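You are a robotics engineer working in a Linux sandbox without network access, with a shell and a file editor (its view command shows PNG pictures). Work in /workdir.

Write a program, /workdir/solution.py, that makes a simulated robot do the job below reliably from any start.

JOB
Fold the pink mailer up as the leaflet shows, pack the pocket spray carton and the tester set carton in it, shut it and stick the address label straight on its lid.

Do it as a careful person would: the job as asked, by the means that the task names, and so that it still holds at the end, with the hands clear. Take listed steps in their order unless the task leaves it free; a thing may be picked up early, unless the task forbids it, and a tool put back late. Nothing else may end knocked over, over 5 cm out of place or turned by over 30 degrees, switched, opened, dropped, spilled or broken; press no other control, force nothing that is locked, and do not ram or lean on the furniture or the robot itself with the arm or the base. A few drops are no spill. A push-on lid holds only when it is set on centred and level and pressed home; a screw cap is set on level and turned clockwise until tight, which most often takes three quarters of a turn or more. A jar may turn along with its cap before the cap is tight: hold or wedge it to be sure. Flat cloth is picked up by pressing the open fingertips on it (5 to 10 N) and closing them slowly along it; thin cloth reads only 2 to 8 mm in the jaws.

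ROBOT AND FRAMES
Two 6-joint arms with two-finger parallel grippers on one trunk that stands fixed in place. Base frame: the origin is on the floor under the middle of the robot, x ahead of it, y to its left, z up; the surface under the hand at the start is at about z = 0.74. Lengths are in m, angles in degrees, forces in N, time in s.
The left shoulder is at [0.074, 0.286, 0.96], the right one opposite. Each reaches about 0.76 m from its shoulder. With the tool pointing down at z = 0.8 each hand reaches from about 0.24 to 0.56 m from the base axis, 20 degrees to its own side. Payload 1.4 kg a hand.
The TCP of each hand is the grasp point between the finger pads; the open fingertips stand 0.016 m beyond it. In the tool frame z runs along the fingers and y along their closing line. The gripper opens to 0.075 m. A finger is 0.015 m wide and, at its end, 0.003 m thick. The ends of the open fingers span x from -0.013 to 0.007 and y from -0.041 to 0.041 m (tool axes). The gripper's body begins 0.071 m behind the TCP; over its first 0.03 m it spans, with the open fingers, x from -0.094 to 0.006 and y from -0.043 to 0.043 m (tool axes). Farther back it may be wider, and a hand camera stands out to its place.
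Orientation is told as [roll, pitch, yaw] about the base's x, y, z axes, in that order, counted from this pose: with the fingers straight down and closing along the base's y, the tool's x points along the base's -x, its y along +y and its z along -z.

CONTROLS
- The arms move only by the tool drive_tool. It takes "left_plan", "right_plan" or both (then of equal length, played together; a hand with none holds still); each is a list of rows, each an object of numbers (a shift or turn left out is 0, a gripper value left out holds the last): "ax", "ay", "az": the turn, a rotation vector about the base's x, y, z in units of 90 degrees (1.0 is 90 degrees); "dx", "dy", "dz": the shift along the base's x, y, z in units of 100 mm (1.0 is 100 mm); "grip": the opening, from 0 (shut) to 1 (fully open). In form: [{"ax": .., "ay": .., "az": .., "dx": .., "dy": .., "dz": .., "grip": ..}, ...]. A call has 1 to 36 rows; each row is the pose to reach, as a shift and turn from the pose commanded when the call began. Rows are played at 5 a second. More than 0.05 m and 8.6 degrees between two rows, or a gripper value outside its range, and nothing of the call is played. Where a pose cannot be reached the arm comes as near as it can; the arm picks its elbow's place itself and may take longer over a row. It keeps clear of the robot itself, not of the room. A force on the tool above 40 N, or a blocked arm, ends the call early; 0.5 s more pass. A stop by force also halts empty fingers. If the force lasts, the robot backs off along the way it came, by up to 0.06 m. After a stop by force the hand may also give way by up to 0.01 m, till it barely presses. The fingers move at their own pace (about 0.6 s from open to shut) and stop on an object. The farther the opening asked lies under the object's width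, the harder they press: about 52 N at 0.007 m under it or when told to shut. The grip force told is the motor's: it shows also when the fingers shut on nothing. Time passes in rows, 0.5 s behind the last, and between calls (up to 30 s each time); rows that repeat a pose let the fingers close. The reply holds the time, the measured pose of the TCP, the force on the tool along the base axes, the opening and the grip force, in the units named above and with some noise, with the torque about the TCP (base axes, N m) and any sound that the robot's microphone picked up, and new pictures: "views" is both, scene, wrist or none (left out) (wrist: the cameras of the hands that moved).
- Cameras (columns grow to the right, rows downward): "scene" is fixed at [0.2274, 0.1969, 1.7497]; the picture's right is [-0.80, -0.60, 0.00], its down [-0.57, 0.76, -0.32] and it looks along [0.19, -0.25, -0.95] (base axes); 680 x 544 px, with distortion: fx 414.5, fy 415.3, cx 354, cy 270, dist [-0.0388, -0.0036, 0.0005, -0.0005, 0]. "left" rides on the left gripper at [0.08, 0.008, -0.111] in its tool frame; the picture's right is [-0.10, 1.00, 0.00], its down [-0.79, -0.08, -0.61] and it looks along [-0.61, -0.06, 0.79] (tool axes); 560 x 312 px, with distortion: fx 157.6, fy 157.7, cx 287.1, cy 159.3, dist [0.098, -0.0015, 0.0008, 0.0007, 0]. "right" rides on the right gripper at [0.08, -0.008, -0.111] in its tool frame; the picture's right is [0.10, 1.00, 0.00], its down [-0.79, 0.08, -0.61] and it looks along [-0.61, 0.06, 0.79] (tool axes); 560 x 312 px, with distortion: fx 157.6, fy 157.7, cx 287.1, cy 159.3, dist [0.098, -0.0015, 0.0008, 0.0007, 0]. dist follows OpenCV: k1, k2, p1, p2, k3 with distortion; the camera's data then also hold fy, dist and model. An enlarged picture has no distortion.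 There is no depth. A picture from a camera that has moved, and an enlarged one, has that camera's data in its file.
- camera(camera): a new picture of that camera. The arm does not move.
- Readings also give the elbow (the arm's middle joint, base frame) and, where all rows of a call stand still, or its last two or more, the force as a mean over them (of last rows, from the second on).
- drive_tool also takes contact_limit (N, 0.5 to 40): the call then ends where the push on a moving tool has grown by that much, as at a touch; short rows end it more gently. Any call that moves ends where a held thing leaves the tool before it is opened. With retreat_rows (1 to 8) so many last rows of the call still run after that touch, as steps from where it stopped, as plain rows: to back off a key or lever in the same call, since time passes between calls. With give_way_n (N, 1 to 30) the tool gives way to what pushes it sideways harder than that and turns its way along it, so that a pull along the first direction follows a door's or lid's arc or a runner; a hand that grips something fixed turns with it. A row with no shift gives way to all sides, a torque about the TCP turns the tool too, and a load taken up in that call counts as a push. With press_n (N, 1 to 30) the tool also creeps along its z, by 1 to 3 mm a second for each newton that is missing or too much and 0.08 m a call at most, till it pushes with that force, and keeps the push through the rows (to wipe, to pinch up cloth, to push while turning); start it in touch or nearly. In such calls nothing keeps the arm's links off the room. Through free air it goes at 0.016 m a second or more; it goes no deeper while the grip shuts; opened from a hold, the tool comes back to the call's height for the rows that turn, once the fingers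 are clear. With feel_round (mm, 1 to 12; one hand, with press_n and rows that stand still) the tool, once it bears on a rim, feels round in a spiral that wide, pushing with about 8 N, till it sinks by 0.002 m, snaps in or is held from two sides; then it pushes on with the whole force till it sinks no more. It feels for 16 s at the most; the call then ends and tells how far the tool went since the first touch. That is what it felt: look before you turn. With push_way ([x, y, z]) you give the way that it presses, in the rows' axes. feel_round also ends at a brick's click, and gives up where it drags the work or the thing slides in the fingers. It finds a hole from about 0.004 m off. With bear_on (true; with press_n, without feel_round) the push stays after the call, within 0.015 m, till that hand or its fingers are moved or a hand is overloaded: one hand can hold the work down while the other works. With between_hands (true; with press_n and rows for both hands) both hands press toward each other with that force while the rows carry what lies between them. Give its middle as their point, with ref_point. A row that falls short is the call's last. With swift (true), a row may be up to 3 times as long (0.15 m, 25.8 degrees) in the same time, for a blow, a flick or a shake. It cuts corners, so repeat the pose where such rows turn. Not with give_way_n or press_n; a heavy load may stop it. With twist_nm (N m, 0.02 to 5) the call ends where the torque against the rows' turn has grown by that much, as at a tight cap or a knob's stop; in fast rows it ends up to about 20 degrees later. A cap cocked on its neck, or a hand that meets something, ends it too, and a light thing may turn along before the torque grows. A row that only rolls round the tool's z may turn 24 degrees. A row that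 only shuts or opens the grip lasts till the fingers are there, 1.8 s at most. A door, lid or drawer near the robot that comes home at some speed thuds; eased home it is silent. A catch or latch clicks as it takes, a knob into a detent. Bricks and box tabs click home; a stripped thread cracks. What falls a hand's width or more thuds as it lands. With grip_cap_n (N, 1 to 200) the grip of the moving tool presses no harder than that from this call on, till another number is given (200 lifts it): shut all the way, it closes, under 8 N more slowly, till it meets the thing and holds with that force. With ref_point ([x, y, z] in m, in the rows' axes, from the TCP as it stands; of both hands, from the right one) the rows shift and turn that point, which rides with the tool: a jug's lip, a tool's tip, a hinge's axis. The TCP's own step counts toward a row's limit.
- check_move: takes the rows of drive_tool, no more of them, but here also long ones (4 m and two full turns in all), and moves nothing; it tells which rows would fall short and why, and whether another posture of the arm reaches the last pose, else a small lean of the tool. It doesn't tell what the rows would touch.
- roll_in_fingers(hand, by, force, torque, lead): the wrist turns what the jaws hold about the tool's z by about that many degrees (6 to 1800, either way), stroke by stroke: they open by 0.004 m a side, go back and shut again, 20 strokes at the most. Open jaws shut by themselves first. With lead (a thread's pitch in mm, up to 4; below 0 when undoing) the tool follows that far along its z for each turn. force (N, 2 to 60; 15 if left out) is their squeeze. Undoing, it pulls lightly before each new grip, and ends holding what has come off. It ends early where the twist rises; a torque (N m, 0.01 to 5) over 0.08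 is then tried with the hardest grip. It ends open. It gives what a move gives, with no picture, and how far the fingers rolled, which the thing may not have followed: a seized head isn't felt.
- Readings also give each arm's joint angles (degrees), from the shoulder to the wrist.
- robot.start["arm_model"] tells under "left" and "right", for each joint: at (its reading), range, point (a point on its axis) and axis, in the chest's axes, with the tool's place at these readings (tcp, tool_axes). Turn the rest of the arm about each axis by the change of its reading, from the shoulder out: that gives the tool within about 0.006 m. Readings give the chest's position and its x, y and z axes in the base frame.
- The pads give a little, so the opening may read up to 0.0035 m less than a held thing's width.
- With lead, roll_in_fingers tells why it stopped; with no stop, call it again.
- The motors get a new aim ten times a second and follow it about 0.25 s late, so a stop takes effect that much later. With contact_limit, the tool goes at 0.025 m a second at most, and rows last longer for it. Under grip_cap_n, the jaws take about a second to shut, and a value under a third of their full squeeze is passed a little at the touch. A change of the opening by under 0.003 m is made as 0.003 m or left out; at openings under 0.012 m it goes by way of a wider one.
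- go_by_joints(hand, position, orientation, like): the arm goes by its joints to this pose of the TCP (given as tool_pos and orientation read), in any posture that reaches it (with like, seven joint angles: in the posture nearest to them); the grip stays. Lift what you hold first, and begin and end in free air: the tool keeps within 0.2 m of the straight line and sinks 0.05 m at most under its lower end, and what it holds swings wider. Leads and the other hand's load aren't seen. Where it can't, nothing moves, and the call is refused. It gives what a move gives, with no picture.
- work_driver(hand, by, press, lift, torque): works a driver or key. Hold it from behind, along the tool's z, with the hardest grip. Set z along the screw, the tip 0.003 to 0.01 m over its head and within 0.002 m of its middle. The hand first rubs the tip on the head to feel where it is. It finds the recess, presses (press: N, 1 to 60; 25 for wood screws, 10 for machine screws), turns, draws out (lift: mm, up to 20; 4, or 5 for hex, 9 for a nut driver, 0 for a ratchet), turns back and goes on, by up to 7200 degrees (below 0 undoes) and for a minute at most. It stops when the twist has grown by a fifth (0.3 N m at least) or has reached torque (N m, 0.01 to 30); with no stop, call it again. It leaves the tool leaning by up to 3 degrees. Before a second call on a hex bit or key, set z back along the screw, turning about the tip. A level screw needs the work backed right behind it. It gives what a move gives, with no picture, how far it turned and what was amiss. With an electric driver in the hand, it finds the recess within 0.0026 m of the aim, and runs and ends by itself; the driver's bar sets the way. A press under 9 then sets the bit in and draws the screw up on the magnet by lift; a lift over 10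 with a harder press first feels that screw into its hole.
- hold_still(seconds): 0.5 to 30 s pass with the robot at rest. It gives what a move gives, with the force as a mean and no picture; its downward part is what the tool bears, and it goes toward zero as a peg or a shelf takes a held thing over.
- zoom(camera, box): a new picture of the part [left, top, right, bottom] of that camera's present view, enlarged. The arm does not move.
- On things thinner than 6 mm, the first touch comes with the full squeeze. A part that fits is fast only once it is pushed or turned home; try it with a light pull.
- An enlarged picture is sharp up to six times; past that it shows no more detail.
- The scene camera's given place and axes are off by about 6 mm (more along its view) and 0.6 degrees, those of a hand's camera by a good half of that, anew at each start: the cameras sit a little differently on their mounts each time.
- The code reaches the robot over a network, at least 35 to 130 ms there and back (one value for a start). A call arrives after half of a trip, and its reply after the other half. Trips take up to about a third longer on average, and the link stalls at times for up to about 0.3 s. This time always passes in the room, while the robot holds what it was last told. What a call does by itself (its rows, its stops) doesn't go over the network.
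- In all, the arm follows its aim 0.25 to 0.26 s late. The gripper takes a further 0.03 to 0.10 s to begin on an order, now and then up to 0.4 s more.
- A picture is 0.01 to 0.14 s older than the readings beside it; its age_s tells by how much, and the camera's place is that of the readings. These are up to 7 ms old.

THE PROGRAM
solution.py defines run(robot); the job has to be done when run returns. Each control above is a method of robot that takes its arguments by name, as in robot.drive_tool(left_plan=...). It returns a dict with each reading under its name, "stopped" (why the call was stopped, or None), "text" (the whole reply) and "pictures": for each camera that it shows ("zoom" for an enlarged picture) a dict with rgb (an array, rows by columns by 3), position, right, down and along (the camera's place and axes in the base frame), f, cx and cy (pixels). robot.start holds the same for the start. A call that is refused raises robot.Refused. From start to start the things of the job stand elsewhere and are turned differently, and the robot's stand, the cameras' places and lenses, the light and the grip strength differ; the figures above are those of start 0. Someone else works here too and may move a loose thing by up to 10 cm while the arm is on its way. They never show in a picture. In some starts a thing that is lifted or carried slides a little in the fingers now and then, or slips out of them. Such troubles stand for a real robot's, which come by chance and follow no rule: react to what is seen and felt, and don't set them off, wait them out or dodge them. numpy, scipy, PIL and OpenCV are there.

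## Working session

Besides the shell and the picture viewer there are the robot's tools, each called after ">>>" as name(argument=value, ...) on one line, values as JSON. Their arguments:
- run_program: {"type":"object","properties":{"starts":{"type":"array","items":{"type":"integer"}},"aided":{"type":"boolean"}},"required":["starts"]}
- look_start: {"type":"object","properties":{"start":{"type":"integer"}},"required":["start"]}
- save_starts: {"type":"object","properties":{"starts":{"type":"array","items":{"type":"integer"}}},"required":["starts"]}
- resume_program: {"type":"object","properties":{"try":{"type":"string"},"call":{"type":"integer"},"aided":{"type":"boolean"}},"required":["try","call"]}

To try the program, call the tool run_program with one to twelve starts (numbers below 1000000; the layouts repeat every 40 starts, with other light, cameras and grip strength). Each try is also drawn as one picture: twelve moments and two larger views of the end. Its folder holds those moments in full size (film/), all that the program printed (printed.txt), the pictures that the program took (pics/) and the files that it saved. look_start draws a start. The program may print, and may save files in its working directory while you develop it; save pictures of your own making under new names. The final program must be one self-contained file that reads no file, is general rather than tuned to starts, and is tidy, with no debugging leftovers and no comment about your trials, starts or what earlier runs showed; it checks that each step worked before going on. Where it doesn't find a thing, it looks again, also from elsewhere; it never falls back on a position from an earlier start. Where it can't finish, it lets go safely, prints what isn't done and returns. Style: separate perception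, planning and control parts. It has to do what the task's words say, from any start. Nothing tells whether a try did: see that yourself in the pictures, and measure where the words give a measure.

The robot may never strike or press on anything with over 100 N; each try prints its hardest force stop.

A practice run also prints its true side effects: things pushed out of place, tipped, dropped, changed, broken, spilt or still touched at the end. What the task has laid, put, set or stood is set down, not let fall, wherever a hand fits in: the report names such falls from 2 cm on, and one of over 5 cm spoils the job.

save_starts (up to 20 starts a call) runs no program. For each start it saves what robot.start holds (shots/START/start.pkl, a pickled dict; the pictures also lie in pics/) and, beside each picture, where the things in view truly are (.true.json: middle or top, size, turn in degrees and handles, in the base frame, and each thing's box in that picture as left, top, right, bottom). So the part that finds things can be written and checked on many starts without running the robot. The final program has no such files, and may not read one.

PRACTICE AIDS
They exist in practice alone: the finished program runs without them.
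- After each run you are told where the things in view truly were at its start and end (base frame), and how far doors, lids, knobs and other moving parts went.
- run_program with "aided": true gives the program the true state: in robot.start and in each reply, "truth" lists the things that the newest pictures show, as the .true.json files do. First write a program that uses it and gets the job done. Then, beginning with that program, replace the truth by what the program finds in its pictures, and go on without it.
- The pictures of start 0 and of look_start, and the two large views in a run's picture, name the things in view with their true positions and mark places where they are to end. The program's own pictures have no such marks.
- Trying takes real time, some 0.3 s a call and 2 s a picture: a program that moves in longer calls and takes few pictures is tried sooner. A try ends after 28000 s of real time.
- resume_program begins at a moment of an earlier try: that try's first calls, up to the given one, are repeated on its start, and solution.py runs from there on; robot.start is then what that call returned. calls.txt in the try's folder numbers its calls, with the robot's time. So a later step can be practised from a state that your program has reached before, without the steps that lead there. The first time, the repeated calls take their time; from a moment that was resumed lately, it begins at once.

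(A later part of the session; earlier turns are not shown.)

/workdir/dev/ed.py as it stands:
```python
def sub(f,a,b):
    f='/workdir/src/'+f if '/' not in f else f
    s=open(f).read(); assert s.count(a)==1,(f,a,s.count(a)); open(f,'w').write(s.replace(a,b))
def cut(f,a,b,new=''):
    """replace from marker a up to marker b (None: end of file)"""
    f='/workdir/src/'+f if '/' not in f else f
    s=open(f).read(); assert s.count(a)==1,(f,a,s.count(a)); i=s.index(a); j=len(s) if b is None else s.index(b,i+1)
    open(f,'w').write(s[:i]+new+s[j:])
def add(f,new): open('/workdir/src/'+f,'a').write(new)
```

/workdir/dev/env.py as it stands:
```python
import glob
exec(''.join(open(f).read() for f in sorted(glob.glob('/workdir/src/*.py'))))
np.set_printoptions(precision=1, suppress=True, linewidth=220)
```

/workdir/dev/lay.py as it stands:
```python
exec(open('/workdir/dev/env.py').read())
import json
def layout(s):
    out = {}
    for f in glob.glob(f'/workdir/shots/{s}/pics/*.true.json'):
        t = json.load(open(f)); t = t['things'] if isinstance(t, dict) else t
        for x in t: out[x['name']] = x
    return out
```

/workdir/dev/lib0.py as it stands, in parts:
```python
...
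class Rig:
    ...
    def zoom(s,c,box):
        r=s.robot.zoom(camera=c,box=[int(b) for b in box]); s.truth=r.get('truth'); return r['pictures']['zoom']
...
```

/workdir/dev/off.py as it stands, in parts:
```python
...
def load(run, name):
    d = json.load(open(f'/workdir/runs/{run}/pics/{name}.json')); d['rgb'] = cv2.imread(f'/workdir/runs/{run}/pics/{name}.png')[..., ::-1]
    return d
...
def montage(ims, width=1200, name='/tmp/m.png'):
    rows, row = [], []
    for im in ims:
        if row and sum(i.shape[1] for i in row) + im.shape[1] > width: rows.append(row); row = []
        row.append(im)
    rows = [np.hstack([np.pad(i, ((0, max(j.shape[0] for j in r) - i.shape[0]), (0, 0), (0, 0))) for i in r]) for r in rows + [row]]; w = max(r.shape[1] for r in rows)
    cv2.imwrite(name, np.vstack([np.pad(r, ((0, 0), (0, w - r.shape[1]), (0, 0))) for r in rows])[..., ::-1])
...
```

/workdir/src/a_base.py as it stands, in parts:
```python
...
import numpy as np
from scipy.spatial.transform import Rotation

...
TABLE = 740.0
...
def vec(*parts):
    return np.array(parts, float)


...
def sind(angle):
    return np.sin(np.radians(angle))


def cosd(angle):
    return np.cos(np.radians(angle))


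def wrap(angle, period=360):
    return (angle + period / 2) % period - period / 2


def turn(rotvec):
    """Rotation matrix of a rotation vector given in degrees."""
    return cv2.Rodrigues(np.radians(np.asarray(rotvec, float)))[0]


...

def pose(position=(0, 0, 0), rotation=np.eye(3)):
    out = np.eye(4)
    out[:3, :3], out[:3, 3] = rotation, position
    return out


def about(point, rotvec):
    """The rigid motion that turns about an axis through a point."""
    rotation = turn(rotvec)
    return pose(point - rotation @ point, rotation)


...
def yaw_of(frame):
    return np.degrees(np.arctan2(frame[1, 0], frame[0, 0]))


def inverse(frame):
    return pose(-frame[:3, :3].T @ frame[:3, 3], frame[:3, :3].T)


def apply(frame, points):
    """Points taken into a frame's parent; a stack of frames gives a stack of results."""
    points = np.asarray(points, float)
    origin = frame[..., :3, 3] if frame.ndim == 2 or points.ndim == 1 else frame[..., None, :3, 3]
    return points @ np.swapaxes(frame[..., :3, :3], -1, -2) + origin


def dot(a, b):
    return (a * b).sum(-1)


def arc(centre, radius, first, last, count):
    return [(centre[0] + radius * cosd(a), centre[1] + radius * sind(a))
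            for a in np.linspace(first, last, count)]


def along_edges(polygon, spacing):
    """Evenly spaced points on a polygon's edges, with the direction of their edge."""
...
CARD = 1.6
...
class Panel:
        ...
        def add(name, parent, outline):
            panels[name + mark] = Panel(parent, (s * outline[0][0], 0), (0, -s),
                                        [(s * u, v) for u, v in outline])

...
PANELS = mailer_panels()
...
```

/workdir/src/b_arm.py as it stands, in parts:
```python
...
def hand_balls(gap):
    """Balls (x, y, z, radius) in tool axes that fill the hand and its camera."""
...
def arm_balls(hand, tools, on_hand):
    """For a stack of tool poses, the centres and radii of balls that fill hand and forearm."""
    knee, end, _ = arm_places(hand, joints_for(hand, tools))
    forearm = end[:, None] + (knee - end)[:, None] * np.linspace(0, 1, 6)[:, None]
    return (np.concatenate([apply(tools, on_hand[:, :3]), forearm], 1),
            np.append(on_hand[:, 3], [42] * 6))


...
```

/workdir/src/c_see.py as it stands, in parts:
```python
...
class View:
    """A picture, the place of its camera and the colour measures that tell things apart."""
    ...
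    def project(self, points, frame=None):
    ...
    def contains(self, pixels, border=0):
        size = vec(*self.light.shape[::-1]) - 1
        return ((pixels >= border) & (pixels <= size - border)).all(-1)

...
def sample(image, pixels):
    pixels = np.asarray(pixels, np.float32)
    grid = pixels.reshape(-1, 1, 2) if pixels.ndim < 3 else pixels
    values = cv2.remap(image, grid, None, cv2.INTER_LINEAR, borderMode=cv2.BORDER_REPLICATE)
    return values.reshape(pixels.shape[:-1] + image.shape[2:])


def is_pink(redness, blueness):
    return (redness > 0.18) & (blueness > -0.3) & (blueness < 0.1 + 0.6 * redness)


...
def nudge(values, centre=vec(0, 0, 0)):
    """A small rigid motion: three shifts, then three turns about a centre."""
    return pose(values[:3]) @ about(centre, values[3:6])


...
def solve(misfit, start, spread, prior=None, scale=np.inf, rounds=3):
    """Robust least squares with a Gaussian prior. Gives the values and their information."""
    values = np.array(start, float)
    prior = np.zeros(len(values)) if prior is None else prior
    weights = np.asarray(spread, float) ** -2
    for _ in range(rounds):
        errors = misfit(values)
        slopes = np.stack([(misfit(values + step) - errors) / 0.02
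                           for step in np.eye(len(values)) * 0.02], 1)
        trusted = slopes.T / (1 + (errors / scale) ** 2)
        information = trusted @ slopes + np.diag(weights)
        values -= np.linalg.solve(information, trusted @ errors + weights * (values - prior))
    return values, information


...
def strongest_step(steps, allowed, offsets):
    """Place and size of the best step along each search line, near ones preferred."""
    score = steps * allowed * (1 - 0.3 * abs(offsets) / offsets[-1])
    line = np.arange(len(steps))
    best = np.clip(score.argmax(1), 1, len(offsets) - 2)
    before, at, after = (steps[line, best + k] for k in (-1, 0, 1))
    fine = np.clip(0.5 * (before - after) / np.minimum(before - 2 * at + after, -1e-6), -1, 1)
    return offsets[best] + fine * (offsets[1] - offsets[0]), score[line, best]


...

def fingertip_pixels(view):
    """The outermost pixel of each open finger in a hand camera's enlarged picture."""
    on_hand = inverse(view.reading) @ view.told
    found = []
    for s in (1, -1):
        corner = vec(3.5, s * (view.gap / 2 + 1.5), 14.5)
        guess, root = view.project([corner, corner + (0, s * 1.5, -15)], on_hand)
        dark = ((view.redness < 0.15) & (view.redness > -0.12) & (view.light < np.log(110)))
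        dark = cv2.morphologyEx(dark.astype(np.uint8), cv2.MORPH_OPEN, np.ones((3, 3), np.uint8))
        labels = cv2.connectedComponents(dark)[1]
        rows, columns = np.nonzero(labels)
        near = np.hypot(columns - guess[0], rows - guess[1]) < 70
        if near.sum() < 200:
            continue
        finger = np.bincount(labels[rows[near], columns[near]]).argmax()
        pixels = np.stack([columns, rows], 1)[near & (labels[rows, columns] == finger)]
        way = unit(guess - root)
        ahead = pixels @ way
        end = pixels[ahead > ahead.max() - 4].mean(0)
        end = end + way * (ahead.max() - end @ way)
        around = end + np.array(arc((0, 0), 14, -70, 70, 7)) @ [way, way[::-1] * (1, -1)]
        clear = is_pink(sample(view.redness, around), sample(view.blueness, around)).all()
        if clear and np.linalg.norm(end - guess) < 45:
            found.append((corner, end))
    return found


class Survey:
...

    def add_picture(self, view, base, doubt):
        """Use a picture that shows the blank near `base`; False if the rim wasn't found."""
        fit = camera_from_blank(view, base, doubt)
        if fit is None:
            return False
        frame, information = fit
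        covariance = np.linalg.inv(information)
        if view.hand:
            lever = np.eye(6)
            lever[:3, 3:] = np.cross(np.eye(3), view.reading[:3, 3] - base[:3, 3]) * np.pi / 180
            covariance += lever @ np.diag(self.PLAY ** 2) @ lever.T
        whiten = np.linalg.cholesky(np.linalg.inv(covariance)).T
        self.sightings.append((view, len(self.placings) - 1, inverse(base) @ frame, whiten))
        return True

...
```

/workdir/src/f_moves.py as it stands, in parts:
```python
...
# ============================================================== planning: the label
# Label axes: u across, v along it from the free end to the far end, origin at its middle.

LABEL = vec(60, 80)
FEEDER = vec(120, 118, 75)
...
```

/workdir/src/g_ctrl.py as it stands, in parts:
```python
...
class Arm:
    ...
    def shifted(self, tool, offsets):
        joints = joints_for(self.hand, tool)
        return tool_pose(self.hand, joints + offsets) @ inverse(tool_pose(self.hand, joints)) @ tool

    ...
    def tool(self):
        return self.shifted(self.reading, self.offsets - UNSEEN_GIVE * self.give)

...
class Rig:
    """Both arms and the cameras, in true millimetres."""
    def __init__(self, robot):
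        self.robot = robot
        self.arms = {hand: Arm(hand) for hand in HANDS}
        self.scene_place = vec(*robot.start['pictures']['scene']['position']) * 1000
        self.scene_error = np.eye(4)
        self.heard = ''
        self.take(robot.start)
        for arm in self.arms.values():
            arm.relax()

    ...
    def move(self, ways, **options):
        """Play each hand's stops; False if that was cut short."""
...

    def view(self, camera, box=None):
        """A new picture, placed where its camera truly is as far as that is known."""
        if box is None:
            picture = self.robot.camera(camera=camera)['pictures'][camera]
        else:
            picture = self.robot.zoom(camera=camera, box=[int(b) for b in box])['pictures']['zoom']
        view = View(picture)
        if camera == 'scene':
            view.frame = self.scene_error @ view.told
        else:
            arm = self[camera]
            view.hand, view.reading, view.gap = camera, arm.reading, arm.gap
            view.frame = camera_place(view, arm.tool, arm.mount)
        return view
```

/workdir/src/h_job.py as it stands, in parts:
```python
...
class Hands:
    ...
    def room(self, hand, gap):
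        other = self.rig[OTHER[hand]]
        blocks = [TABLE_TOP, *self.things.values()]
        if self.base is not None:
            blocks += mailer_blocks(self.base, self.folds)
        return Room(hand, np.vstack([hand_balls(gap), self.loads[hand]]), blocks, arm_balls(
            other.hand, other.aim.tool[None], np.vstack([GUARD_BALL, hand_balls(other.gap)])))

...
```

View /tmp/m.png

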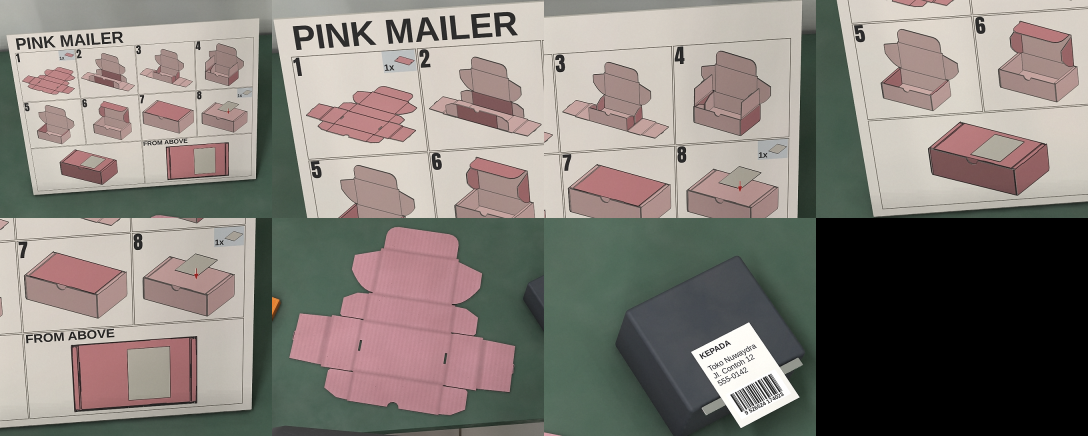

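```bash
cd /workdir && cat > /tmp/a.py <<'E'
exec(open('/workdir/dev/off.py').read()); exec(open('/workdir/dev/lay.py').read())
rows={}
for s in range(20):
    st=pickle.load(open(f'shots/{s}/start.pkl','rb')); L=layout(s)
    for cam,p in st['pictures'].items():
        v=View(p); col=np.stack([v.redness,v.blueness,v.light],-1)
        g=(v.redness<-0.1)&(v.blueness<-0.03)&(v.light>3.6); G=np.median(col[g],0); rows.setdefault('green',[]).append([*G,*G]); rows.setdefault('greenshare',[]).append([g.mean()]*6)
        rows.setdefault('g-low',[]).append([*np.percentile(col[g],3,axis=0),*(np.percentile(col[g],3,axis=0)-G)])
        rows.setdefault('g-high',[]).append([*np.percentile(col[g],97,axis=0),*(np.percentile(col[g],97,axis=0)-G)])
        t=json.load(open(f'shots/{s}/pics/000_{cam}.true.json')); t=t['things'] if isinstance(t,dict) else t
        for x in t:
            if x['name'] in('pink mailer','pocket spray carton','tester set carton','address label','label feeder') and 'box' in x:
                c=vec(*x['centre'])*1000; c[2]=x['foot_top_z'][1]*1000; sz=vec(*x['size'])*1000
                P=np.array([(a*sz[0],b*sz[1],0) for a in np.linspace(-.35,.35,9) for b in np.linspace(-.35,.35,9)])@turn((0,0,x['yaw'])).T+c
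                px=v.project(P); px=px[v.contains(px)]
                if len(px)<60: continue
                C=sample(col,px)
                if np.percentile(abs(C[:,0]-np.median(C[:,0])),70)>.08: continue
                C=np.median(C,0)
                if x['name'][0] in 'pt' and C[0]<.12: continue
                rows.setdefault(x['name'],[]).append([*C,*(C-G)])
np.set_printoptions(precision=2)
for k,r in rows.items():
    r=np.array(r); print(k,len(r),'\n  min',r.min(0),'\n  med',np.median(r,0),'\n  max',r.max(0))
ims=[pickle.load(open(f'shots/{s}/start.pkl','rb'))['pictures'][c]['rgb'] for s,c in ((3,'left'),(4,'right'))]
montage([np.asarray(i) for i in ims])
E
python3 /tmp/a.py
```

```text
green 60 
  min [-0.47 -0.24  3.93 -0.47 -0.24  3.93] 
  med [-0.25 -0.16  4.33 -0.25 -0.16  4.33] 
  max [-0.13 -0.06  4.59 -0.13 -0.06  4.59]
greenshare 60 
  min [0.11 0.11 0.11 0.11 0.11 0.11] 
  med [0.26 0.26 0.26 0.26 0.26 0.26] 
  max [0.48 0.48 0.48 0.48 0.48 0.48]
g-low 60 
  min [-0.52 -0.26  3.66 -0.06 -0.04 -0.45] 
  med [-0.29 -0.19  4.02 -0.04 -0.03 -0.3 ] 
  max [-0.16 -0.08  4.25 -0.03 -0.02 -0.19]
g-high 60 
  min [-0.4  -0.21  4.23  0.02  0.02  0.1 ] 
  med [-0.16 -0.11  4.54  0.08  0.04  0.21] 
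  max [-0.1  -0.03  4.76  0.13  0.07  0.33]
pocket spray carton 6 
  min [0.18 0.2  4.79 0.39 0.41 0.45] 
  med [0.34 0.59 4.85 0.63 0.73 0.56] 
  max [0.51 0.72 5.07 0.73 0.88 0.69]
tester set carton 14 
  min [ 0.38 -0.9   4.71  0.68 -0.73  0.44] 
  med [ 0.48 -0.74  4.86  0.73 -0.59  0.53] 
  max [ 0.53 -0.63  5.03  0.77 -0.5   0.63]
pink mailer 52 
  min [ 0.21 -0.02  4.67  0.52  0.18  0.49] 
  med [0.3  0.04 5.   0.54 0.2  0.69] 
  max [0.36 0.13 5.28 0.57 0.21 0.83]
address label 43 
  min [-0.1  -0.09  2.95  0.18  0.11 -0.98] 
  med [-0.02 -0.03  5.05  0.24  0.13  0.71] 
  max [0.06 0.08 5.51 0.25 0.24 1.13]
label feeder 16 
  min [-0.09 -0.06  3.74  0.17  0.11 -0.6 ] 
  med [-0.04  0.01  4.13  0.19  0.17 -0.21] 
  max [0.03 0.06 4.87 0.24 0.2  0.38]
```

View /tmp/m.png

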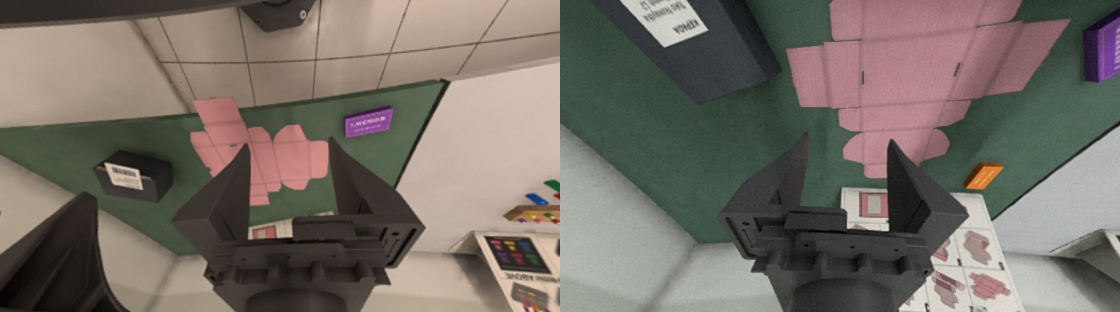

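```bash
cd /workdir && cat > /tmp/a.py <<'E'
exec(open('/workdir/dev/off.py').read()); exec(open('/workdir/dev/lay.py').read())
for s in range(20):
    st=pickle.load(open(f'shots/{s}/start.pkl','rb')); o=f'{s:2d}'
    for cam,p in st['pictures'].items():
        v=View(p); col=np.stack([v.redness,v.blueness,v.light],-1)
        g=(v.redness<-0.1)&(v.blueness<-0.03)&(v.light>3.6); G=np.median(col[g],0)
        k=(v.redness>0.2)&(abs(v.blueness)<0.2)&(v.light>4.4); K=np.median(col[k],0)
        o+=f' | {cam[0]} '+' '.join(f'{x:.2f}' for x in [*G[:2],*(K-G)[:2]])
    print(o)
E
python3 /tmp/a.py
```

```text
 0 | s -0.21 -0.21 0.55 0.19 | r -0.24 -0.19 0.55 0.20 | l -0.25 -0.18 0.54 0.19
 1 | s -0.27 -0.17 0.56 0.20 | r -0.22 -0.19 0.53 0.20 | l -0.21 -0.19 0.53 0.19
 2 | s -0.25 -0.17 0.55 0.19 | r -0.28 -0.15 0.55 0.20 | l -0.24 -0.15 0.53 0.19
 3 | s -0.17 -0.21 0.52 0.19 | r -0.21 -0.18 0.54 0.20 | l -0.13 -0.24 0.53 0.20
 4 | s -0.22 -0.19 0.55 0.20 | r -0.25 -0.16 0.54 0.20 | l -0.30 -0.12 0.55 0.19
 5 | s -0.25 -0.17 0.54 0.20 | r -0.27 -0.17 0.54 0.20 | l -0.25 -0.18 0.54 0.20
 6 | s -0.27 -0.13 0.56 0.19 | r -0.21 -0.16 0.54 0.20 | l -0.34 -0.09 0.56 0.20
 7 | s -0.26 -0.18 0.55 0.19 | r -0.26 -0.16 0.54 0.20 | l -0.24 -0.17 0.54 0.20
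 8 | s -0.23 -0.15 0.54 0.19 | r -0.22 -0.16 0.53 0.19 | l -0.21 -0.15 0.53 0.19
 9 | s -0.27 -0.14 0.56 0.19 | r -0.21 -0.14 0.54 0.19 | l -0.23 -0.14 0.55 0.19
10 | s -0.25 -0.18 0.53 0.20 | r -0.25 -0.20 0.53 0.20 | l -0.26 -0.13 0.53 0.19
11 | s -0.25 -0.11 0.55 0.19 | r -0.27 -0.08 0.55 0.20 | l -0.24 -0.11 0.55 0.19
12 | s -0.20 -0.22 0.55 0.20 | r -0.20 -0.21 0.55 0.20 | l -0.18 -0.21 0.54 0.20
13 | s -0.24 -0.17 0.54 0.20 | r -0.28 -0.16 0.54 0.20 | l -0.28 -0.16 0.53 0.20
14 | s -0.21 -0.21 0.55 0.20 | r -0.21 -0.21 0.54 0.20 | l -0.47 -0.06 0.71 0.16
15 | s -0.25 -0.14 0.55 0.21 | r -0.26 -0.13 0.54 0.20 | l -0.22 -0.14 0.54 0.20
16 | s -0.34 -0.09 0.54 0.20 | r -0.30 -0.11 0.53 0.20 | l -0.32 -0.10 0.55 0.19
17 | s -0.25 -0.13 0.55 0.20 | r -0.27 -0.15 0.55 0.20 | l -0.26 -0.16 0.57 0.21
18 | s -0.27 -0.18 0.53 0.20 | r -0.25 -0.19 0.52 0.20 | l -0.24 -0.19 0.52 0.19
19 | s -0.24 -0.13 0.54 0.19 | r -0.24 -0.14 0.53 0.19 | l -0.20 -0.13 0.52 0.19
```

```bash
cd /workdir && cat > /tmp/a.py <<'E'
exec(open('/workdir/dev/off.py').read())
ims=[pickle.load(open(f'shots/{s}/start.pkl','rb'))['pictures'][c]['rgb'] for s,c in ((14,'left'),(14,'scene'))]
ims[1]=cv2.resize(np.asarray(ims[1]),(390,312),interpolation=cv2.INTER_AREA)
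montage([np.asarray(i) for i in ims])
E
python3 /tmp/a.py
```

```text
(no output)
```

View /tmp/m.png

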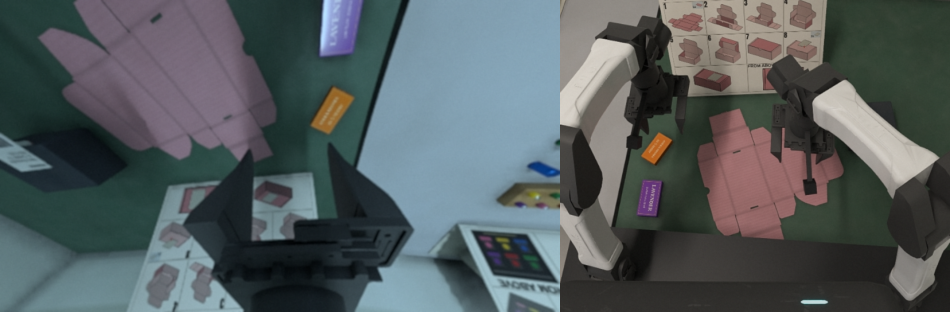

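```bash
cd /workdir && cp -r src src_old2 && cat > /tmp/new_see.py <<'E'


# ============================================================== perception: pictures

GREEN, PINK, GREY = vec(-0.24, -0.16), vec(0.30, 0.04), vec(0, 0)
TABLE_LIGHT = 4.3


def hues(rgb, gains=1.0):
    """Redness, blueness and lightness as logarithms, and red less green."""
    soft = cv2.GaussianBlur(np.asarray(rgb, np.float32), (0, 0), 0.7)
    red, green, blue = np.moveaxis((soft + 5) * np.float32(gains), 2, 0)
    return np.log(red / green), np.log(blue / green), np.log((red + green + blue) / 3), red - green


def white_balance(rgb):
    """Gains that bring the green table, the pink blank and grey things to their usual colours."""
    redness, blueness, light, _ = hues(rgb)
    casts = np.arange(-0.4, 0.41, 0.01)
    score = 0
    for hue in (GREEN, PINK, GREY):
        counts = np.histogram2d(redness.ravel(), blueness.ravel(), casts + hue[:, None])[0]
        score = score + np.log(cv2.GaussianBlur(counts, (0, 0), 2) + 3)
    red, blue = casts[list(np.unravel_index(score.argmax(), score.shape))] + GREEN
    table = np.hypot(redness - red, blueness - blue) < 0.07
    if not table.any():
        return np.ones(3)
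    red, blue, bright = (np.median(image[table]) for image in (redness, blueness, light))
    return np.exp(TABLE_LIGHT - bright + vec(GREEN[0] - red, 0, GREEN[1] - blue))


class View:
    """A picture, the place of its camera and the colours that tell things apart."""

    def __init__(self, picture, gains):
        self.rgb = np.asarray(picture['rgb'])
        axes = np.stack([picture['right'], picture['down'], picture['along']], 1)
        self.told = pose(vec(*picture['position']) * 1000, Rotation.from_matrix(axes).as_matrix())
        self.frame = self.told
        self.focal = vec(picture['f'], picture.get('fy', picture['f']))
        self.centre = vec(picture['cx'], picture['cy'])
        self.distortion = picture.get('dist')
        self.hand = self.reading = self.gap = None
        redness, blueness, self.light, self.flush = hues(self.rgb, gains)
        violet = blueness > 0.1 + 0.6 * redness
        plain = (redness > -0.13) & (redness < 0.15)
        self.colours = {
            'green': (redness < -0.13) & (blueness < -0.03) & (self.light > 3.3),
            'pink': (redness > 0.17) & (blueness > -0.22) & ~violet & (self.light > 3.3),
            'purple': (redness > 0.1) & violet & (self.light > 3.8),
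            'orange': (redness > 0.25) & (blueness < -0.35) & (self.light > 3.8),
            'white': plain & (self.light > 4.75),
            'dark': plain & (self.light < 4.6)}
        self.clear = np.ones(self.light.shape, np.uint8)

    def project(self, points, frame=None):
        local = apply(inverse(self.frame if frame is None else frame), points)
        x, y = np.moveaxis(local[..., :2] / np.maximum(local[..., 2:], 5), -1, 0)
        if self.distortion is not None:
            k1, k2, p1, p2 = self.distortion[:4]
            r2 = np.minimum(x * x + y * y, 6)
            scale = 1 + k1 * r2 + k2 * r2 * r2
            x, y = (x * scale + 2 * p1 * x * y + p2 * (r2 + 2 * x * x),
                    y * scale + p1 * (r2 + 2 * y * y) + 2 * p2 * x * y)
        return np.stack([x, y], -1) * self.focal + self.centre

    def depth(self, points):
        return (points - self.frame[:3, 3]) @ self.frame[:3, 2]

    def box_round(self, points, border=6):
        pixels = self.project(points)
        size = vec(*self.light.shape[::-1])
        return [*np.clip(pixels.min(0) - border, 0, size - 20),
                *np.clip(pixels.max(0) + border, 20, size)]

    def cover(self, polygons):
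        """The pixels that polygons in the room cover."""
        mask = np.zeros(self.light.shape, np.uint8)
        for polygon in polygons:
            if self.depth(polygon).max() > 20:
                cv2.fillPoly(mask, [np.round(self.project(polygon) * 8).astype(np.int32)], 1, shift=3)
        return mask

    def hide_behind(self, centres, radii):
        """Leave out what these balls hide."""
        ahead = self.depth(centres) > radii
        rays = centres[ahead] - self.frame[:3, 3]
        first = np.cross(rays, self.frame[:3, 0])
        axes = np.stack([first, np.cross(rays, first)], 1)
        axes *= radii[ahead, None, None] / np.linalg.norm(axes, axis=2, keepdims=True)
        self.clear &= 1 - self.cover(centres[ahead, None] + arc((0, 0), 1.1, 0, 324, 10) @ axes)

    def background(self, colour):
        """Where there is surely no thing of this colour."""
        return self.colours['green'] | self.colours['dark' if colour == 'white' else 'white']

    def votes(self, colour):
        return (np.float32(self.colours[colour]) - self.background(colour)) * self.clear

    def read(self, image, points):
        """The image's values at points in the room; zero where they are out of sight."""
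        return sample(image, self.project(points)) * (self.depth(points) > 20)


def sample(image, pixels):
    pixels = np.asarray(pixels, np.float32)
    grid = pixels.reshape(-1, 1, 2) if pixels.ndim < 3 else pixels
    return cv2.remap(np.float32(image), grid, None, cv2.INTER_LINEAR).reshape(pixels.shape[:-1])


def level_grid(low, high, cell, height):
    """Points on a level plane, x down the rows and y along the columns."""
    return np.stack(np.meshgrid(np.arange(low[0], high[0], cell), np.arange(low[1], high[1], cell),
                                [height], indexing='ij'), -1)[:, :, 0]


def nudge(values, centre=vec(0, 0, 0)):
    """A small rigid motion: three shifts, then three turns about a centre."""
    return pose(values[:3]) @ about(centre, values[3:6])


def flat_shift(values):
    return pose((values[0], values[1], 0), turn((0, 0, values[2])))


def solve(misfit, start, spread, scale=np.inf, rounds=3):
    """Robust least squares with a Gaussian prior. Gives the values and their information."""
    values = np.array(start, float)
    weights = np.asarray(spread, float) ** -2
    for _ in range(rounds):
        errors = misfit(values)
        slopes = np.stack([(misfit(values + step) - errors) / 0.02
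                           for step in np.eye(len(values)) * 0.02], 1)
        trusted = slopes.T / (1 + (errors / scale) ** 2)
        information = trusted @ slopes + np.diag(weights)
        values -= np.linalg.solve(information, trusted @ errors + weights * values)
    return values, information


# ============================================================== perception: things

CELL = 4.0
WORK_AREA = vec(130, -620), vec(780, 520)


class Face:
    """A flat polygon with points along its edges and all over it."""

    def __init__(self, outline):
        self.outline = outline = np.array(outline, float)
        self.edge, self.ways = along_edges(outline, 4)
        self.middle = outline.mean(0)
        axes = np.linalg.svd(outline - self.middle)[2]
        self.axes, self.normal = axes[:2], axes[2]
        self.hull = ConvexHull((outline - self.middle) @ self.axes.T).equations
        size = abs(outline - self.middle).max() * 1.5
        grid = self.middle + level_grid((-size, -size), (size, size), CELL, 0).reshape(-1, 3) @ axes
        self.spots = grid[self.holds(grid)]

    def holds(self, points):
        flat = (points - self.middle) @ self.axes.T
        return (flat @ self.hull[:, :2].T + self.hull[:, 2] < 0).all(1)

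    def hides(self, eye, points):
        here, there = (eye - self.middle) @ self.normal, (points - self.middle) @ self.normal
        crossing = eye + (points - eye) * (here / (here - there + 1e-9))[:, None]
        return (there * np.sign(here) < -CARD) & self.holds(crossing)


class Shape:
    """What a thing looks like: faces of one colour, which folds may move."""

    def __init__(self, colour, outlines, thickness=0.0, frames=None):
        self.colour, self.thickness = colour, thickness
        self.faces = {name: Face(outline) for name, outline in outlines.items()}
        self.frames = frames or (lambda base, folds: dict.fromkeys(outlines, base))

    @classmethod
    def slab(cls, colour, size):
        top = np.array([(-1, -1, 1), (1, -1, 1), (1, 1, 1), (-1, 1, 1)]) * size * (0.5, 0.5, 1)
        outlines = {'top': top}
        for k in range(4 if size[2] else 0):
            outlines[k] = [top[k - 1], top[k], top[k] * (1, 1, 0), top[k - 1] * (1, 1, 0)]
        return cls(colour, outlines)

    def points(self, part, base, folds):
        return np.vstack([apply(frame, getattr(self.faces[name], part))
                          for name, frame in self.frames(base, folds).items()])

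    def silhouette(self, view, frames):
        return view.cover(apply(frames[name], face.edge) for name, face in self.faces.items())


MAILER = Shape('pink', {name: panel.outline for name, panel in PANELS.items()}, CARD, panel_frames)
SHAPES = {'spray': Shape.slab('purple', CARTONS['spray']), 'tester': Shape.slab('orange', CARTONS['tester']),
          'label': Shape.slab('white', vec(*LABEL, 0))}


def search(views, shape, yaws, area=WORK_AREA, height=TABLE, folds={}):
    """Rough pose of a level thing by the votes of its colour, and how well it matches (up to 1)."""
    spots = shape.points('spots', np.eye(4), folds)
    weights = np.ones(len(spots))
    if np.ptp(spots[:, 2]) < 20:
        around = level_grid(spots.min(0) - 30, spots.max(0) + 30, CELL, spots[:, 2].max()).reshape(-1, 3)
        halo = around[abs(cKDTree(spots[:, :2]).query(around[:, :2])[0] - 16) < 8]
        spots, weights = np.vstack([spots, halo]), np.append(weights, [-0.5] * len(halo))
    levels = np.round(spots[:, 2] / 9) * 9
    half = int(np.linalg.norm(spots[:, :2], axis=1).max() / CELL) + 2
    charts = {}
    for level in np.unique(levels):
        grid = level_grid(area[0] - half * CELL, area[1] + half * CELL, CELL, height + level)
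        votes = np.float32([view.read(view.votes(shape.colour), grid) for view in views])
        charts[level] = votes.sum(0) / np.maximum(abs(votes).sum(0), 1)
    best = (None, -np.inf)
    for yaw in yaws:
        cells = np.round((spots @ turn((0, 0, yaw)).T)[:, :2] / CELL).astype(int) + half
        scores = 0
        for level, chart in charts.items():
            template = np.zeros((2 * half + 1,) * 2, np.float32)
            np.add.at(template, tuple(cells[levels == level].T), weights[levels == level])
            scores = scores + cv2.matchTemplate(chart, template, cv2.TM_CCORR) / abs(weights).sum()
        if scores.max() > best[1]:
            place = area[0] + CELL * np.array(np.unravel_index(scores.argmax(), scores.shape))
            best = (pose((*place, height), turn((0, 0, yaw))), scores.max())
    return best


def agreement(views, shape, base, folds={}):
    """How far the colours that are seen bear out a pose, from -1 to 1; near 0 if few are seen."""
    spots = shape.points('spots', base, folds)
    votes = np.array([view.read(view.votes(shape.colour), spots) for view in views])
    return votes.sum() / max(abs(votes).sum(), len(spots) / 6)


def edge_normals(view, points, ways):
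    pixels = view.project(points)
    normals = (view.project(points + ways) - pixels)[:, ::-1] * (1, -1)
    return pixels, normals / (np.linalg.norm(normals, axis=1, keepdims=True) + 1e-9)


def strongest_step(steps, allowed, offsets):
    """Place and size of the best step along each search line, near ones preferred."""
    score = steps * allowed * (1 - 0.3 * abs(offsets) / offsets[-1])
    line = np.arange(len(steps))
    best = np.clip(score.argmax(1), 1, len(offsets) - 2)
    before, at, after = (steps[line, best + k] for k in (-1, 0, 1))
    fine = np.clip(0.5 * (before - after) / np.minimum(before - 2 * at + after, -1e-6), -1, 1)
    return offsets[best] + fine * (offsets[1] - offsets[0]), score[line, best]


def match_outline(view, shape, frames, reach):
    """Where the outline really lies, within `reach` mm: for each face its points, pixels, normals."""
    mask, matches = shape.silhouette(view, frames), {}
    contrast = np.exp(view.light) if shape.colour == 'white' else view.flush
    own, other = view.colours[shape.colour], view.background(shape.colour) * view.clear
    for name, face in shape.faces.items():
        points = apply(frames[name], face.edge)
        pixels, normals = edge_normals(view, points, face.ways @ frames[name][:3, :3].T)
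        outward = sample(mask, pixels - 2.5 * normals) - sample(mask, pixels + 2.5 * normals)
        used = (abs(outward) > 0.9) & (view.read(view.clear, points) > 0.99)
        if not used.any():
            continue
        points, pixels, normals = points[used], pixels[used], (normals * np.sign(outward)[:, None])[used]
        span = int(np.clip(reach * view.focal[0] / np.median(view.depth(points)), 3, 60))
        offsets = np.arange(-span - 3, span + 3.1, 0.5)
        lines = pixels[:, None] + normals[:, None] * offsets[:, None]
        values = sample(contrast, lines)
        allowed = (sample(own, lines)[:, :-12] > 0.5) & (sample(other, lines)[:, 12:] > 0.5)
        shift, size = strongest_step(values[:, 4:-8] - values[:, 8:-4], allowed, offsets[6:-6])
        outer = np.sign(dot(view.project(points + frames[name][:3, :3] @ face.normal) - pixels, normals))
        local = face.edge[used] + outer[:, None] * face.normal * shape.thickness / 2
        found = size > 6
        if found.any():
            matches[name] = (local[found], (pixels + normals * shift[:, None])[found], normals[found])
    return matches


def fit_outline(views, shape, model, spread, reach):
    """Fit the values for which `model` gives a pose and folds.

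    Gives the values, their information and the number of outline points that agree."""
    values, information, agreed = np.zeros(len(spread)), None, 0
    for part in (1, 0.75, 0.5, 0.3, 0.15, 0.1):
        frames = shape.frames(*model(values))
        matches = [(view, name, *match) for view in views
                   for name, match in match_outline(view, shape, frames, reach * part).items()]
        if sum(len(match[2]) for match in matches) < 12:
            return values, information, 0

        def misfit(trial):
            frames = shape.frames(*model(trial))
            return np.concatenate([dot(view.project(apply(frames[name], local)) - pixels, normals)
                                   for view, name, local, pixels, normals in matches])

        scale = max(0.7, np.median(abs(misfit(values))) * 1.5)
        values, information = solve(misfit, values, spread, scale, rounds=2)
        agreed = int((abs(misfit(values)) < 1.5).sum())
    return values, information, agreed


def refine(views, shape, base, folds={}, loose={}, reach=14):
    """A closer pose of a thing, its folds with the `loose` ones fitted, and the points that agree."""
    def model(values):
        return base @ flat_shift(values), {**folds, **{
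            name: folds.get(name, 0) + change for name, change in zip(loose, values[3:])}}

    values, _, agreed = fit_outline(views, shape, model, [reach / 4, reach / 4, reach / 8, *loose.values()], reach)
    return *model(values), agreed


def locate(views, shape, base, folds={}, loose={}):
    """Pose and folds of a thing last known at `base`, also if it was moved; None if it isn't seen."""
    found = refine(views, shape, base, folds, loose)
    if agreement(views, shape, *found[:2]) < 0.93:
        rough = search(views, shape, yaw_of(base) + np.arange(-36, 37, 6),
                       (base[:2, 3] - 124, base[:2, 3] + 124), base[2, 3], folds)[0]
        other = refine(views, shape, rough, folds, loose)
        if agreement(views, shape, *other[:2]) > agreement(views, shape, *found[:2]) + 0.03:
            found = other
    return found[:2] if agreement(views, shape, *found[:2]) > 0.7 and found[2] >= 20 else None


class Table:
    """The table's near and left edges, and the distance to what stands at its back."""

    LOW, HIGH, BACK = vec(60, -560), vec(900, 620), 470

    def __init__(self, views, covered):
        grid = level_grid(self.LOW, self.HIGH, CELL, TABLE)
        green = np.any([view.read(view.colours['green'], grid) > 0.9 for view in views], 0)
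        free = cv2.morphologyEx(np.uint8(green), cv2.MORPH_OPEN, np.ones((3, 3)))
        self.near = grid[np.argmax(free.sum(1) > 30), 0, 0]
        self.left = grid[0, ::-1][np.argmax(free.sum(0)[::-1] > 30), 1]
        for block in covered:
            free |= block.distance(grid) < 14
        blocked = (free == 0) & (grid[..., 0] > self.BACK) & (grid[..., 1] < self.left - 10)
        blocked = cv2.morphologyEx(np.uint8(blocked), cv2.MORPH_OPEN, np.ones((21, 21)))
        self.room = CELL * (cv2.distanceTransform(1 - blocked, cv2.DIST_L2, 5)
                            - cv2.distanceTransform(blocked, cv2.DIST_L2, 5))

    def distance(self, points):
        cells = np.clip((points[..., :2] - self.LOW) / CELL, 0, vec(*self.room.shape) - 1).astype(int)
        return self.room[cells[..., 0], cells[..., 1]] + np.maximum(points[..., 2] - TABLE, 0) / 5

    def inset(self, points):
        return np.minimum(points[..., 0] - self.near, self.left - points[..., 1])


# ============================================================== perception: the robot's own errors


def camera_place(view, tool, mount):
    on_hand = inverse(view.reading) @ view.told
    return tool @ nudge(mount, on_hand[:3, 3]) @ on_hand


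def camera_from_blank(view, base):
    """Where the camera is if the flat blank lies at `base`, with its information; or None."""
    centre = base[:3, 3]
    values, information, agreed = fit_outline(
        [view], MAILER, lambda values: (inverse(nudge(values, centre)) @ base, {}),
        vec(12, 12, 12, 4, 4, 4), 30)
    return (nudge(values, centre) @ view.frame, information) if agreed >= 70 else None


E
python3 - <<'E'
exec(open('/workdir/dev/ed.py').read())
old=open('/workdir/src/c_see.py').read()
tail=old[old.index('def fingertip_pixels'):]
open('/workdir/src/c_see.py','w').write(open('/tmp/new_see.py').read()+tail)
sub('c_see.py',"""        dark = ((view.redness < 0.15) & (view.redness > -0.12) & (view.light < np.log(110)))
        dark = cv2.morphologyEx(dark.astype(np.uint8), cv2.MORPH_OPEN, np.ones((3, 3), np.uint8))
""","""        dark = cv2.morphologyEx(np.uint8(view.colours['dark']), cv2.MORPH_OPEN, np.ones((3, 3)))
""")
sub('c_see.py',"""        clear = is_pink(sample(view.redness, around), sample(view.blueness, around)).all()
        if clear and np.linalg.norm(end - guess) < 45:""","""        if sample(view.colours['pink'], around).min() > 0.5 and np.linalg.norm(end - guess) < 45:""")
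sub('c_see.py',"def add_picture(self, view, base, doubt):","def add_picture(self, view, base):")
sub('c_see.py',"camera_from_blank(view, base, doubt)\n        if fit","camera_from_blank(view, base)\n        if fit")
sub('a_base.py',"from scipy.spatial.transform","from scipy.spatial import ConvexHull, cKDTree\nfrom scipy.spatial.transform")
cut('f_moves.py',"LABEL = vec(60, 80)","BITE =")
add('a_base.py','''

# ============================================================== the other things' shapes
# Label axes: u across, v along it from the free end to the far end, origin at its middle.

CARTONS = {'spray': vec(95, 52, 18), 'tester': vec(82, 46, 17)}
LABEL = vec(60, 80)
FEEDER = vec(120, 118, 75)
FEEDER_BEHIND_LABEL = 43.0
''')
sub('f_moves.py',"# Label axes: u across, v along it from the free end to the far end, origin at its middle.\n","")
sub('a_base.py',"""    return [(centre[0] + radius * cosd(a), centre[1] + radius * sind(a))
            for a in np.linspace(first, last, count)]""","""    return [(centre[0] + radius * cosd(a), centre[1] + radius * sind(a))
            for a in np.linspace(first, last, count)]""")
cut('g_ctrl.py',"    def view(self, camera, box=None):",None,'''    def view(self, camera, box=None):
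        """A new picture, placed where its camera truly is as far as that is known."""
        if box is None:
            picture = self.robot.camera(camera=camera)['pictures'][camera]
        else:
            picture = self.robot.zoom(camera=camera, box=[int(b) for b in box])['pictures']['zoom']
        return self.placed(camera, picture)

    def placed(self, camera, picture):
        view = View(picture, self.gains[camera])
        if camera == 'scene':
            view.frame = self.scene_error @ view.told
        else:
            arm = self[camera]
            view.hand, view.reading, view.gap = camera, arm.reading, arm.gap
            view.frame = camera_place(view, arm.tool, arm.mount)
        for hand, arm in self.arms.items():
            centres, radii = arm_balls(hand, arm.tool[None], hand_balls(arm.gap))
            view.hide_behind(centres[0], radii)
        return view

    def place_again(self, view):
        """Put an earlier picture where the newest calibration says that it was taken."""
        if view.hand:
            arm = self[view.hand]
            view.frame = camera_place(view, arm.shifted(view.reading, arm.offsets), arm.mount)
        else:
            view.frame = self.scene_error @ view.told
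''')
sub('g_ctrl.py',"""        self.scene_error = np.eye(4)
""","""        self.scene_error = np.eye(4)
        self.gains = {camera: white_balance(picture['rgb'])
                      for camera, picture in robot.start['pictures'].items()}
""")
E
cat > /tmp/a.py <<'E'
exec(open('/workdir/dev/off.py').read()); exec(open('/workdir/dev/lay.py').read())
import time
ims=[]
for s in range(20):
    class R: start=pickle.load(open(f'shots/{s}/start.pkl','rb'))
    rig=Rig(R); L=layout(s); t=L['pink mailer']; o=f'{s:2d}'
    t0=time.time()
    for cam,p in R.start['pictures'].items():
        v=rig.placed(cam,p)
        b,sc=search([v],MAILER,range(0,360,6))
        f=camera_from_blank(v,b)
        o+=f' | {cam[0]} {sc:.2f} {b[:2,3]-vec(*t["centre"][:2])*1000} {wrap(yaw_of(b)-t["yaw"]):.0f} {"ok" if f else "NO"}'
        if s in(14,3) and cam!='right':
            im=np.zeros_like(v.rgb)
            for k,c in dict(green=(0,120,0),pink=(255,150,150),purple=(150,0,255),orange=(255,130,0),white=(255,255,255),dark=(70,70,70)).items(): im[v.colours[k]]=c
            im[v.clear==0,2]=160; ims.append(cv2.resize(im,(im.shape[1]*312//im.shape[0],312),interpolation=cv2.INTER_AREA))
    print(o, round(time.time()-t0,1))
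montage(ims,1000)
E
python3 /tmp/a.py
```

```text
 0 | s 0.55 [ -6. -20.] -1 ok | r 0.71 [-14.  -8.] 5 ok | l 0.80 [14. 12.] 5 ok 2.8
 1 | s 0.99 [ 4. -3.] -0 ok | r 0.61 [12. 13.] -0 ok | l 0.60 [-64.  69.] -6 ok 2.7
 2 | s 0.46 [11.  5.] -1 ok | r 0.75 [-9. -7.] 5 ok | l 0.65 [-17.  13.] -1 ok 2.3
 3 | s 0.94 [14. 17.] 1 ok | r 0.80 [-6. 25.] 1 ok | l 0.64 [-14.  29.] 1 ok 2.3
 4 | s 0.63 [1. 6.] -1 ok | r 0.79 [-7. -6.] -1 ok | l 0.74 [-15.  22.] -1 ok 2.3
 5 | s 0.77 [-3. -5.] 0 ok | r 0.84 [-11.   7.] 0 ok | l 0.78 [  9. -17.] 0 ok 2.6
 6 | s 0.63 [ 10. -15.] -2 ok | r 0.80 [-14.   1.] -2 ok | l 0.85 [  2. -11.] -2 ok 2.5
 7 | s 0.49 [-4.  1.] 2 ok | r 0.86 [ 4. -3.] -4 ok | l 0.80 [8. 1.] -4 ok 2.6
 8 | s 0.57 [ -3. -14.] 2 ok | r 0.87 [-3. 10.] 2 ok | l 0.73 [ 13. -30.] 2 ok 2.2
 9 | s 0.95 [0. 2.] 2 ok | r 0.81 [ 4. 14.] 2 ok | l 0.78 [  4. -18.] 2 ok 2.8
10 | s 0.67 [-1.  7.] 1 ok | r 0.65 [ 7. 39.] 7 ok | l 0.75 [-5. 15.] 1 ok 1.9
11 | s 0.67 [ 7. -6.] -2 ok | r 0.87 [15. 30.] 4 ok | l 0.85 [-21.   2.] -2 ok 2.3
12 | s 0.66 [-37. -14.] 2 ok | r 0.71 [  7. -18.] -4 ok | l 0.78 [-9. -2.] 2 ok 2.4
13 | s 0.68 [10. -8.] 0 ok | r 0.85 [ 6. -4.] -6 ok | l 0.85 [-14. -28.] 0 ok 2.6
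14 | s 0.71 [-4. -6.] 2 ok | r 0.77 [-12. -18.] -4 ok | l 0.69 [ 4. 26.] -4 ok 2.7
15 | s 0.61 [ 6. 15.] -3 ok | r 0.84 [-2. -1.] -3 ok | l 0.84 [ 6. 15.] -3 ok 2.8
16 | s 0.73 [15. -6.] 0 ok | r 0.80 [ -5. -30.] 6 ok | l 0.87 [ 7. -6.] 0 ok 2.8
17 | s 0.69 [12. 13.] -3 ok | r 0.88 [-12.   1.] 3 ok | l 0.82 [ 16. -39.] -3 ok 2.7
18 | s 0.69 [ -9. -12.] 2 ok | r 0.78 [23. 16.] -4 ok | l 0.68 [7. 8.] 8 ok 2.6
19 | s 0.62 [4. 3.] 1 ok | r 0.67 [12. 27.] 1 ok | l 0.67 [20. 15.] 1 ok 2.2
```

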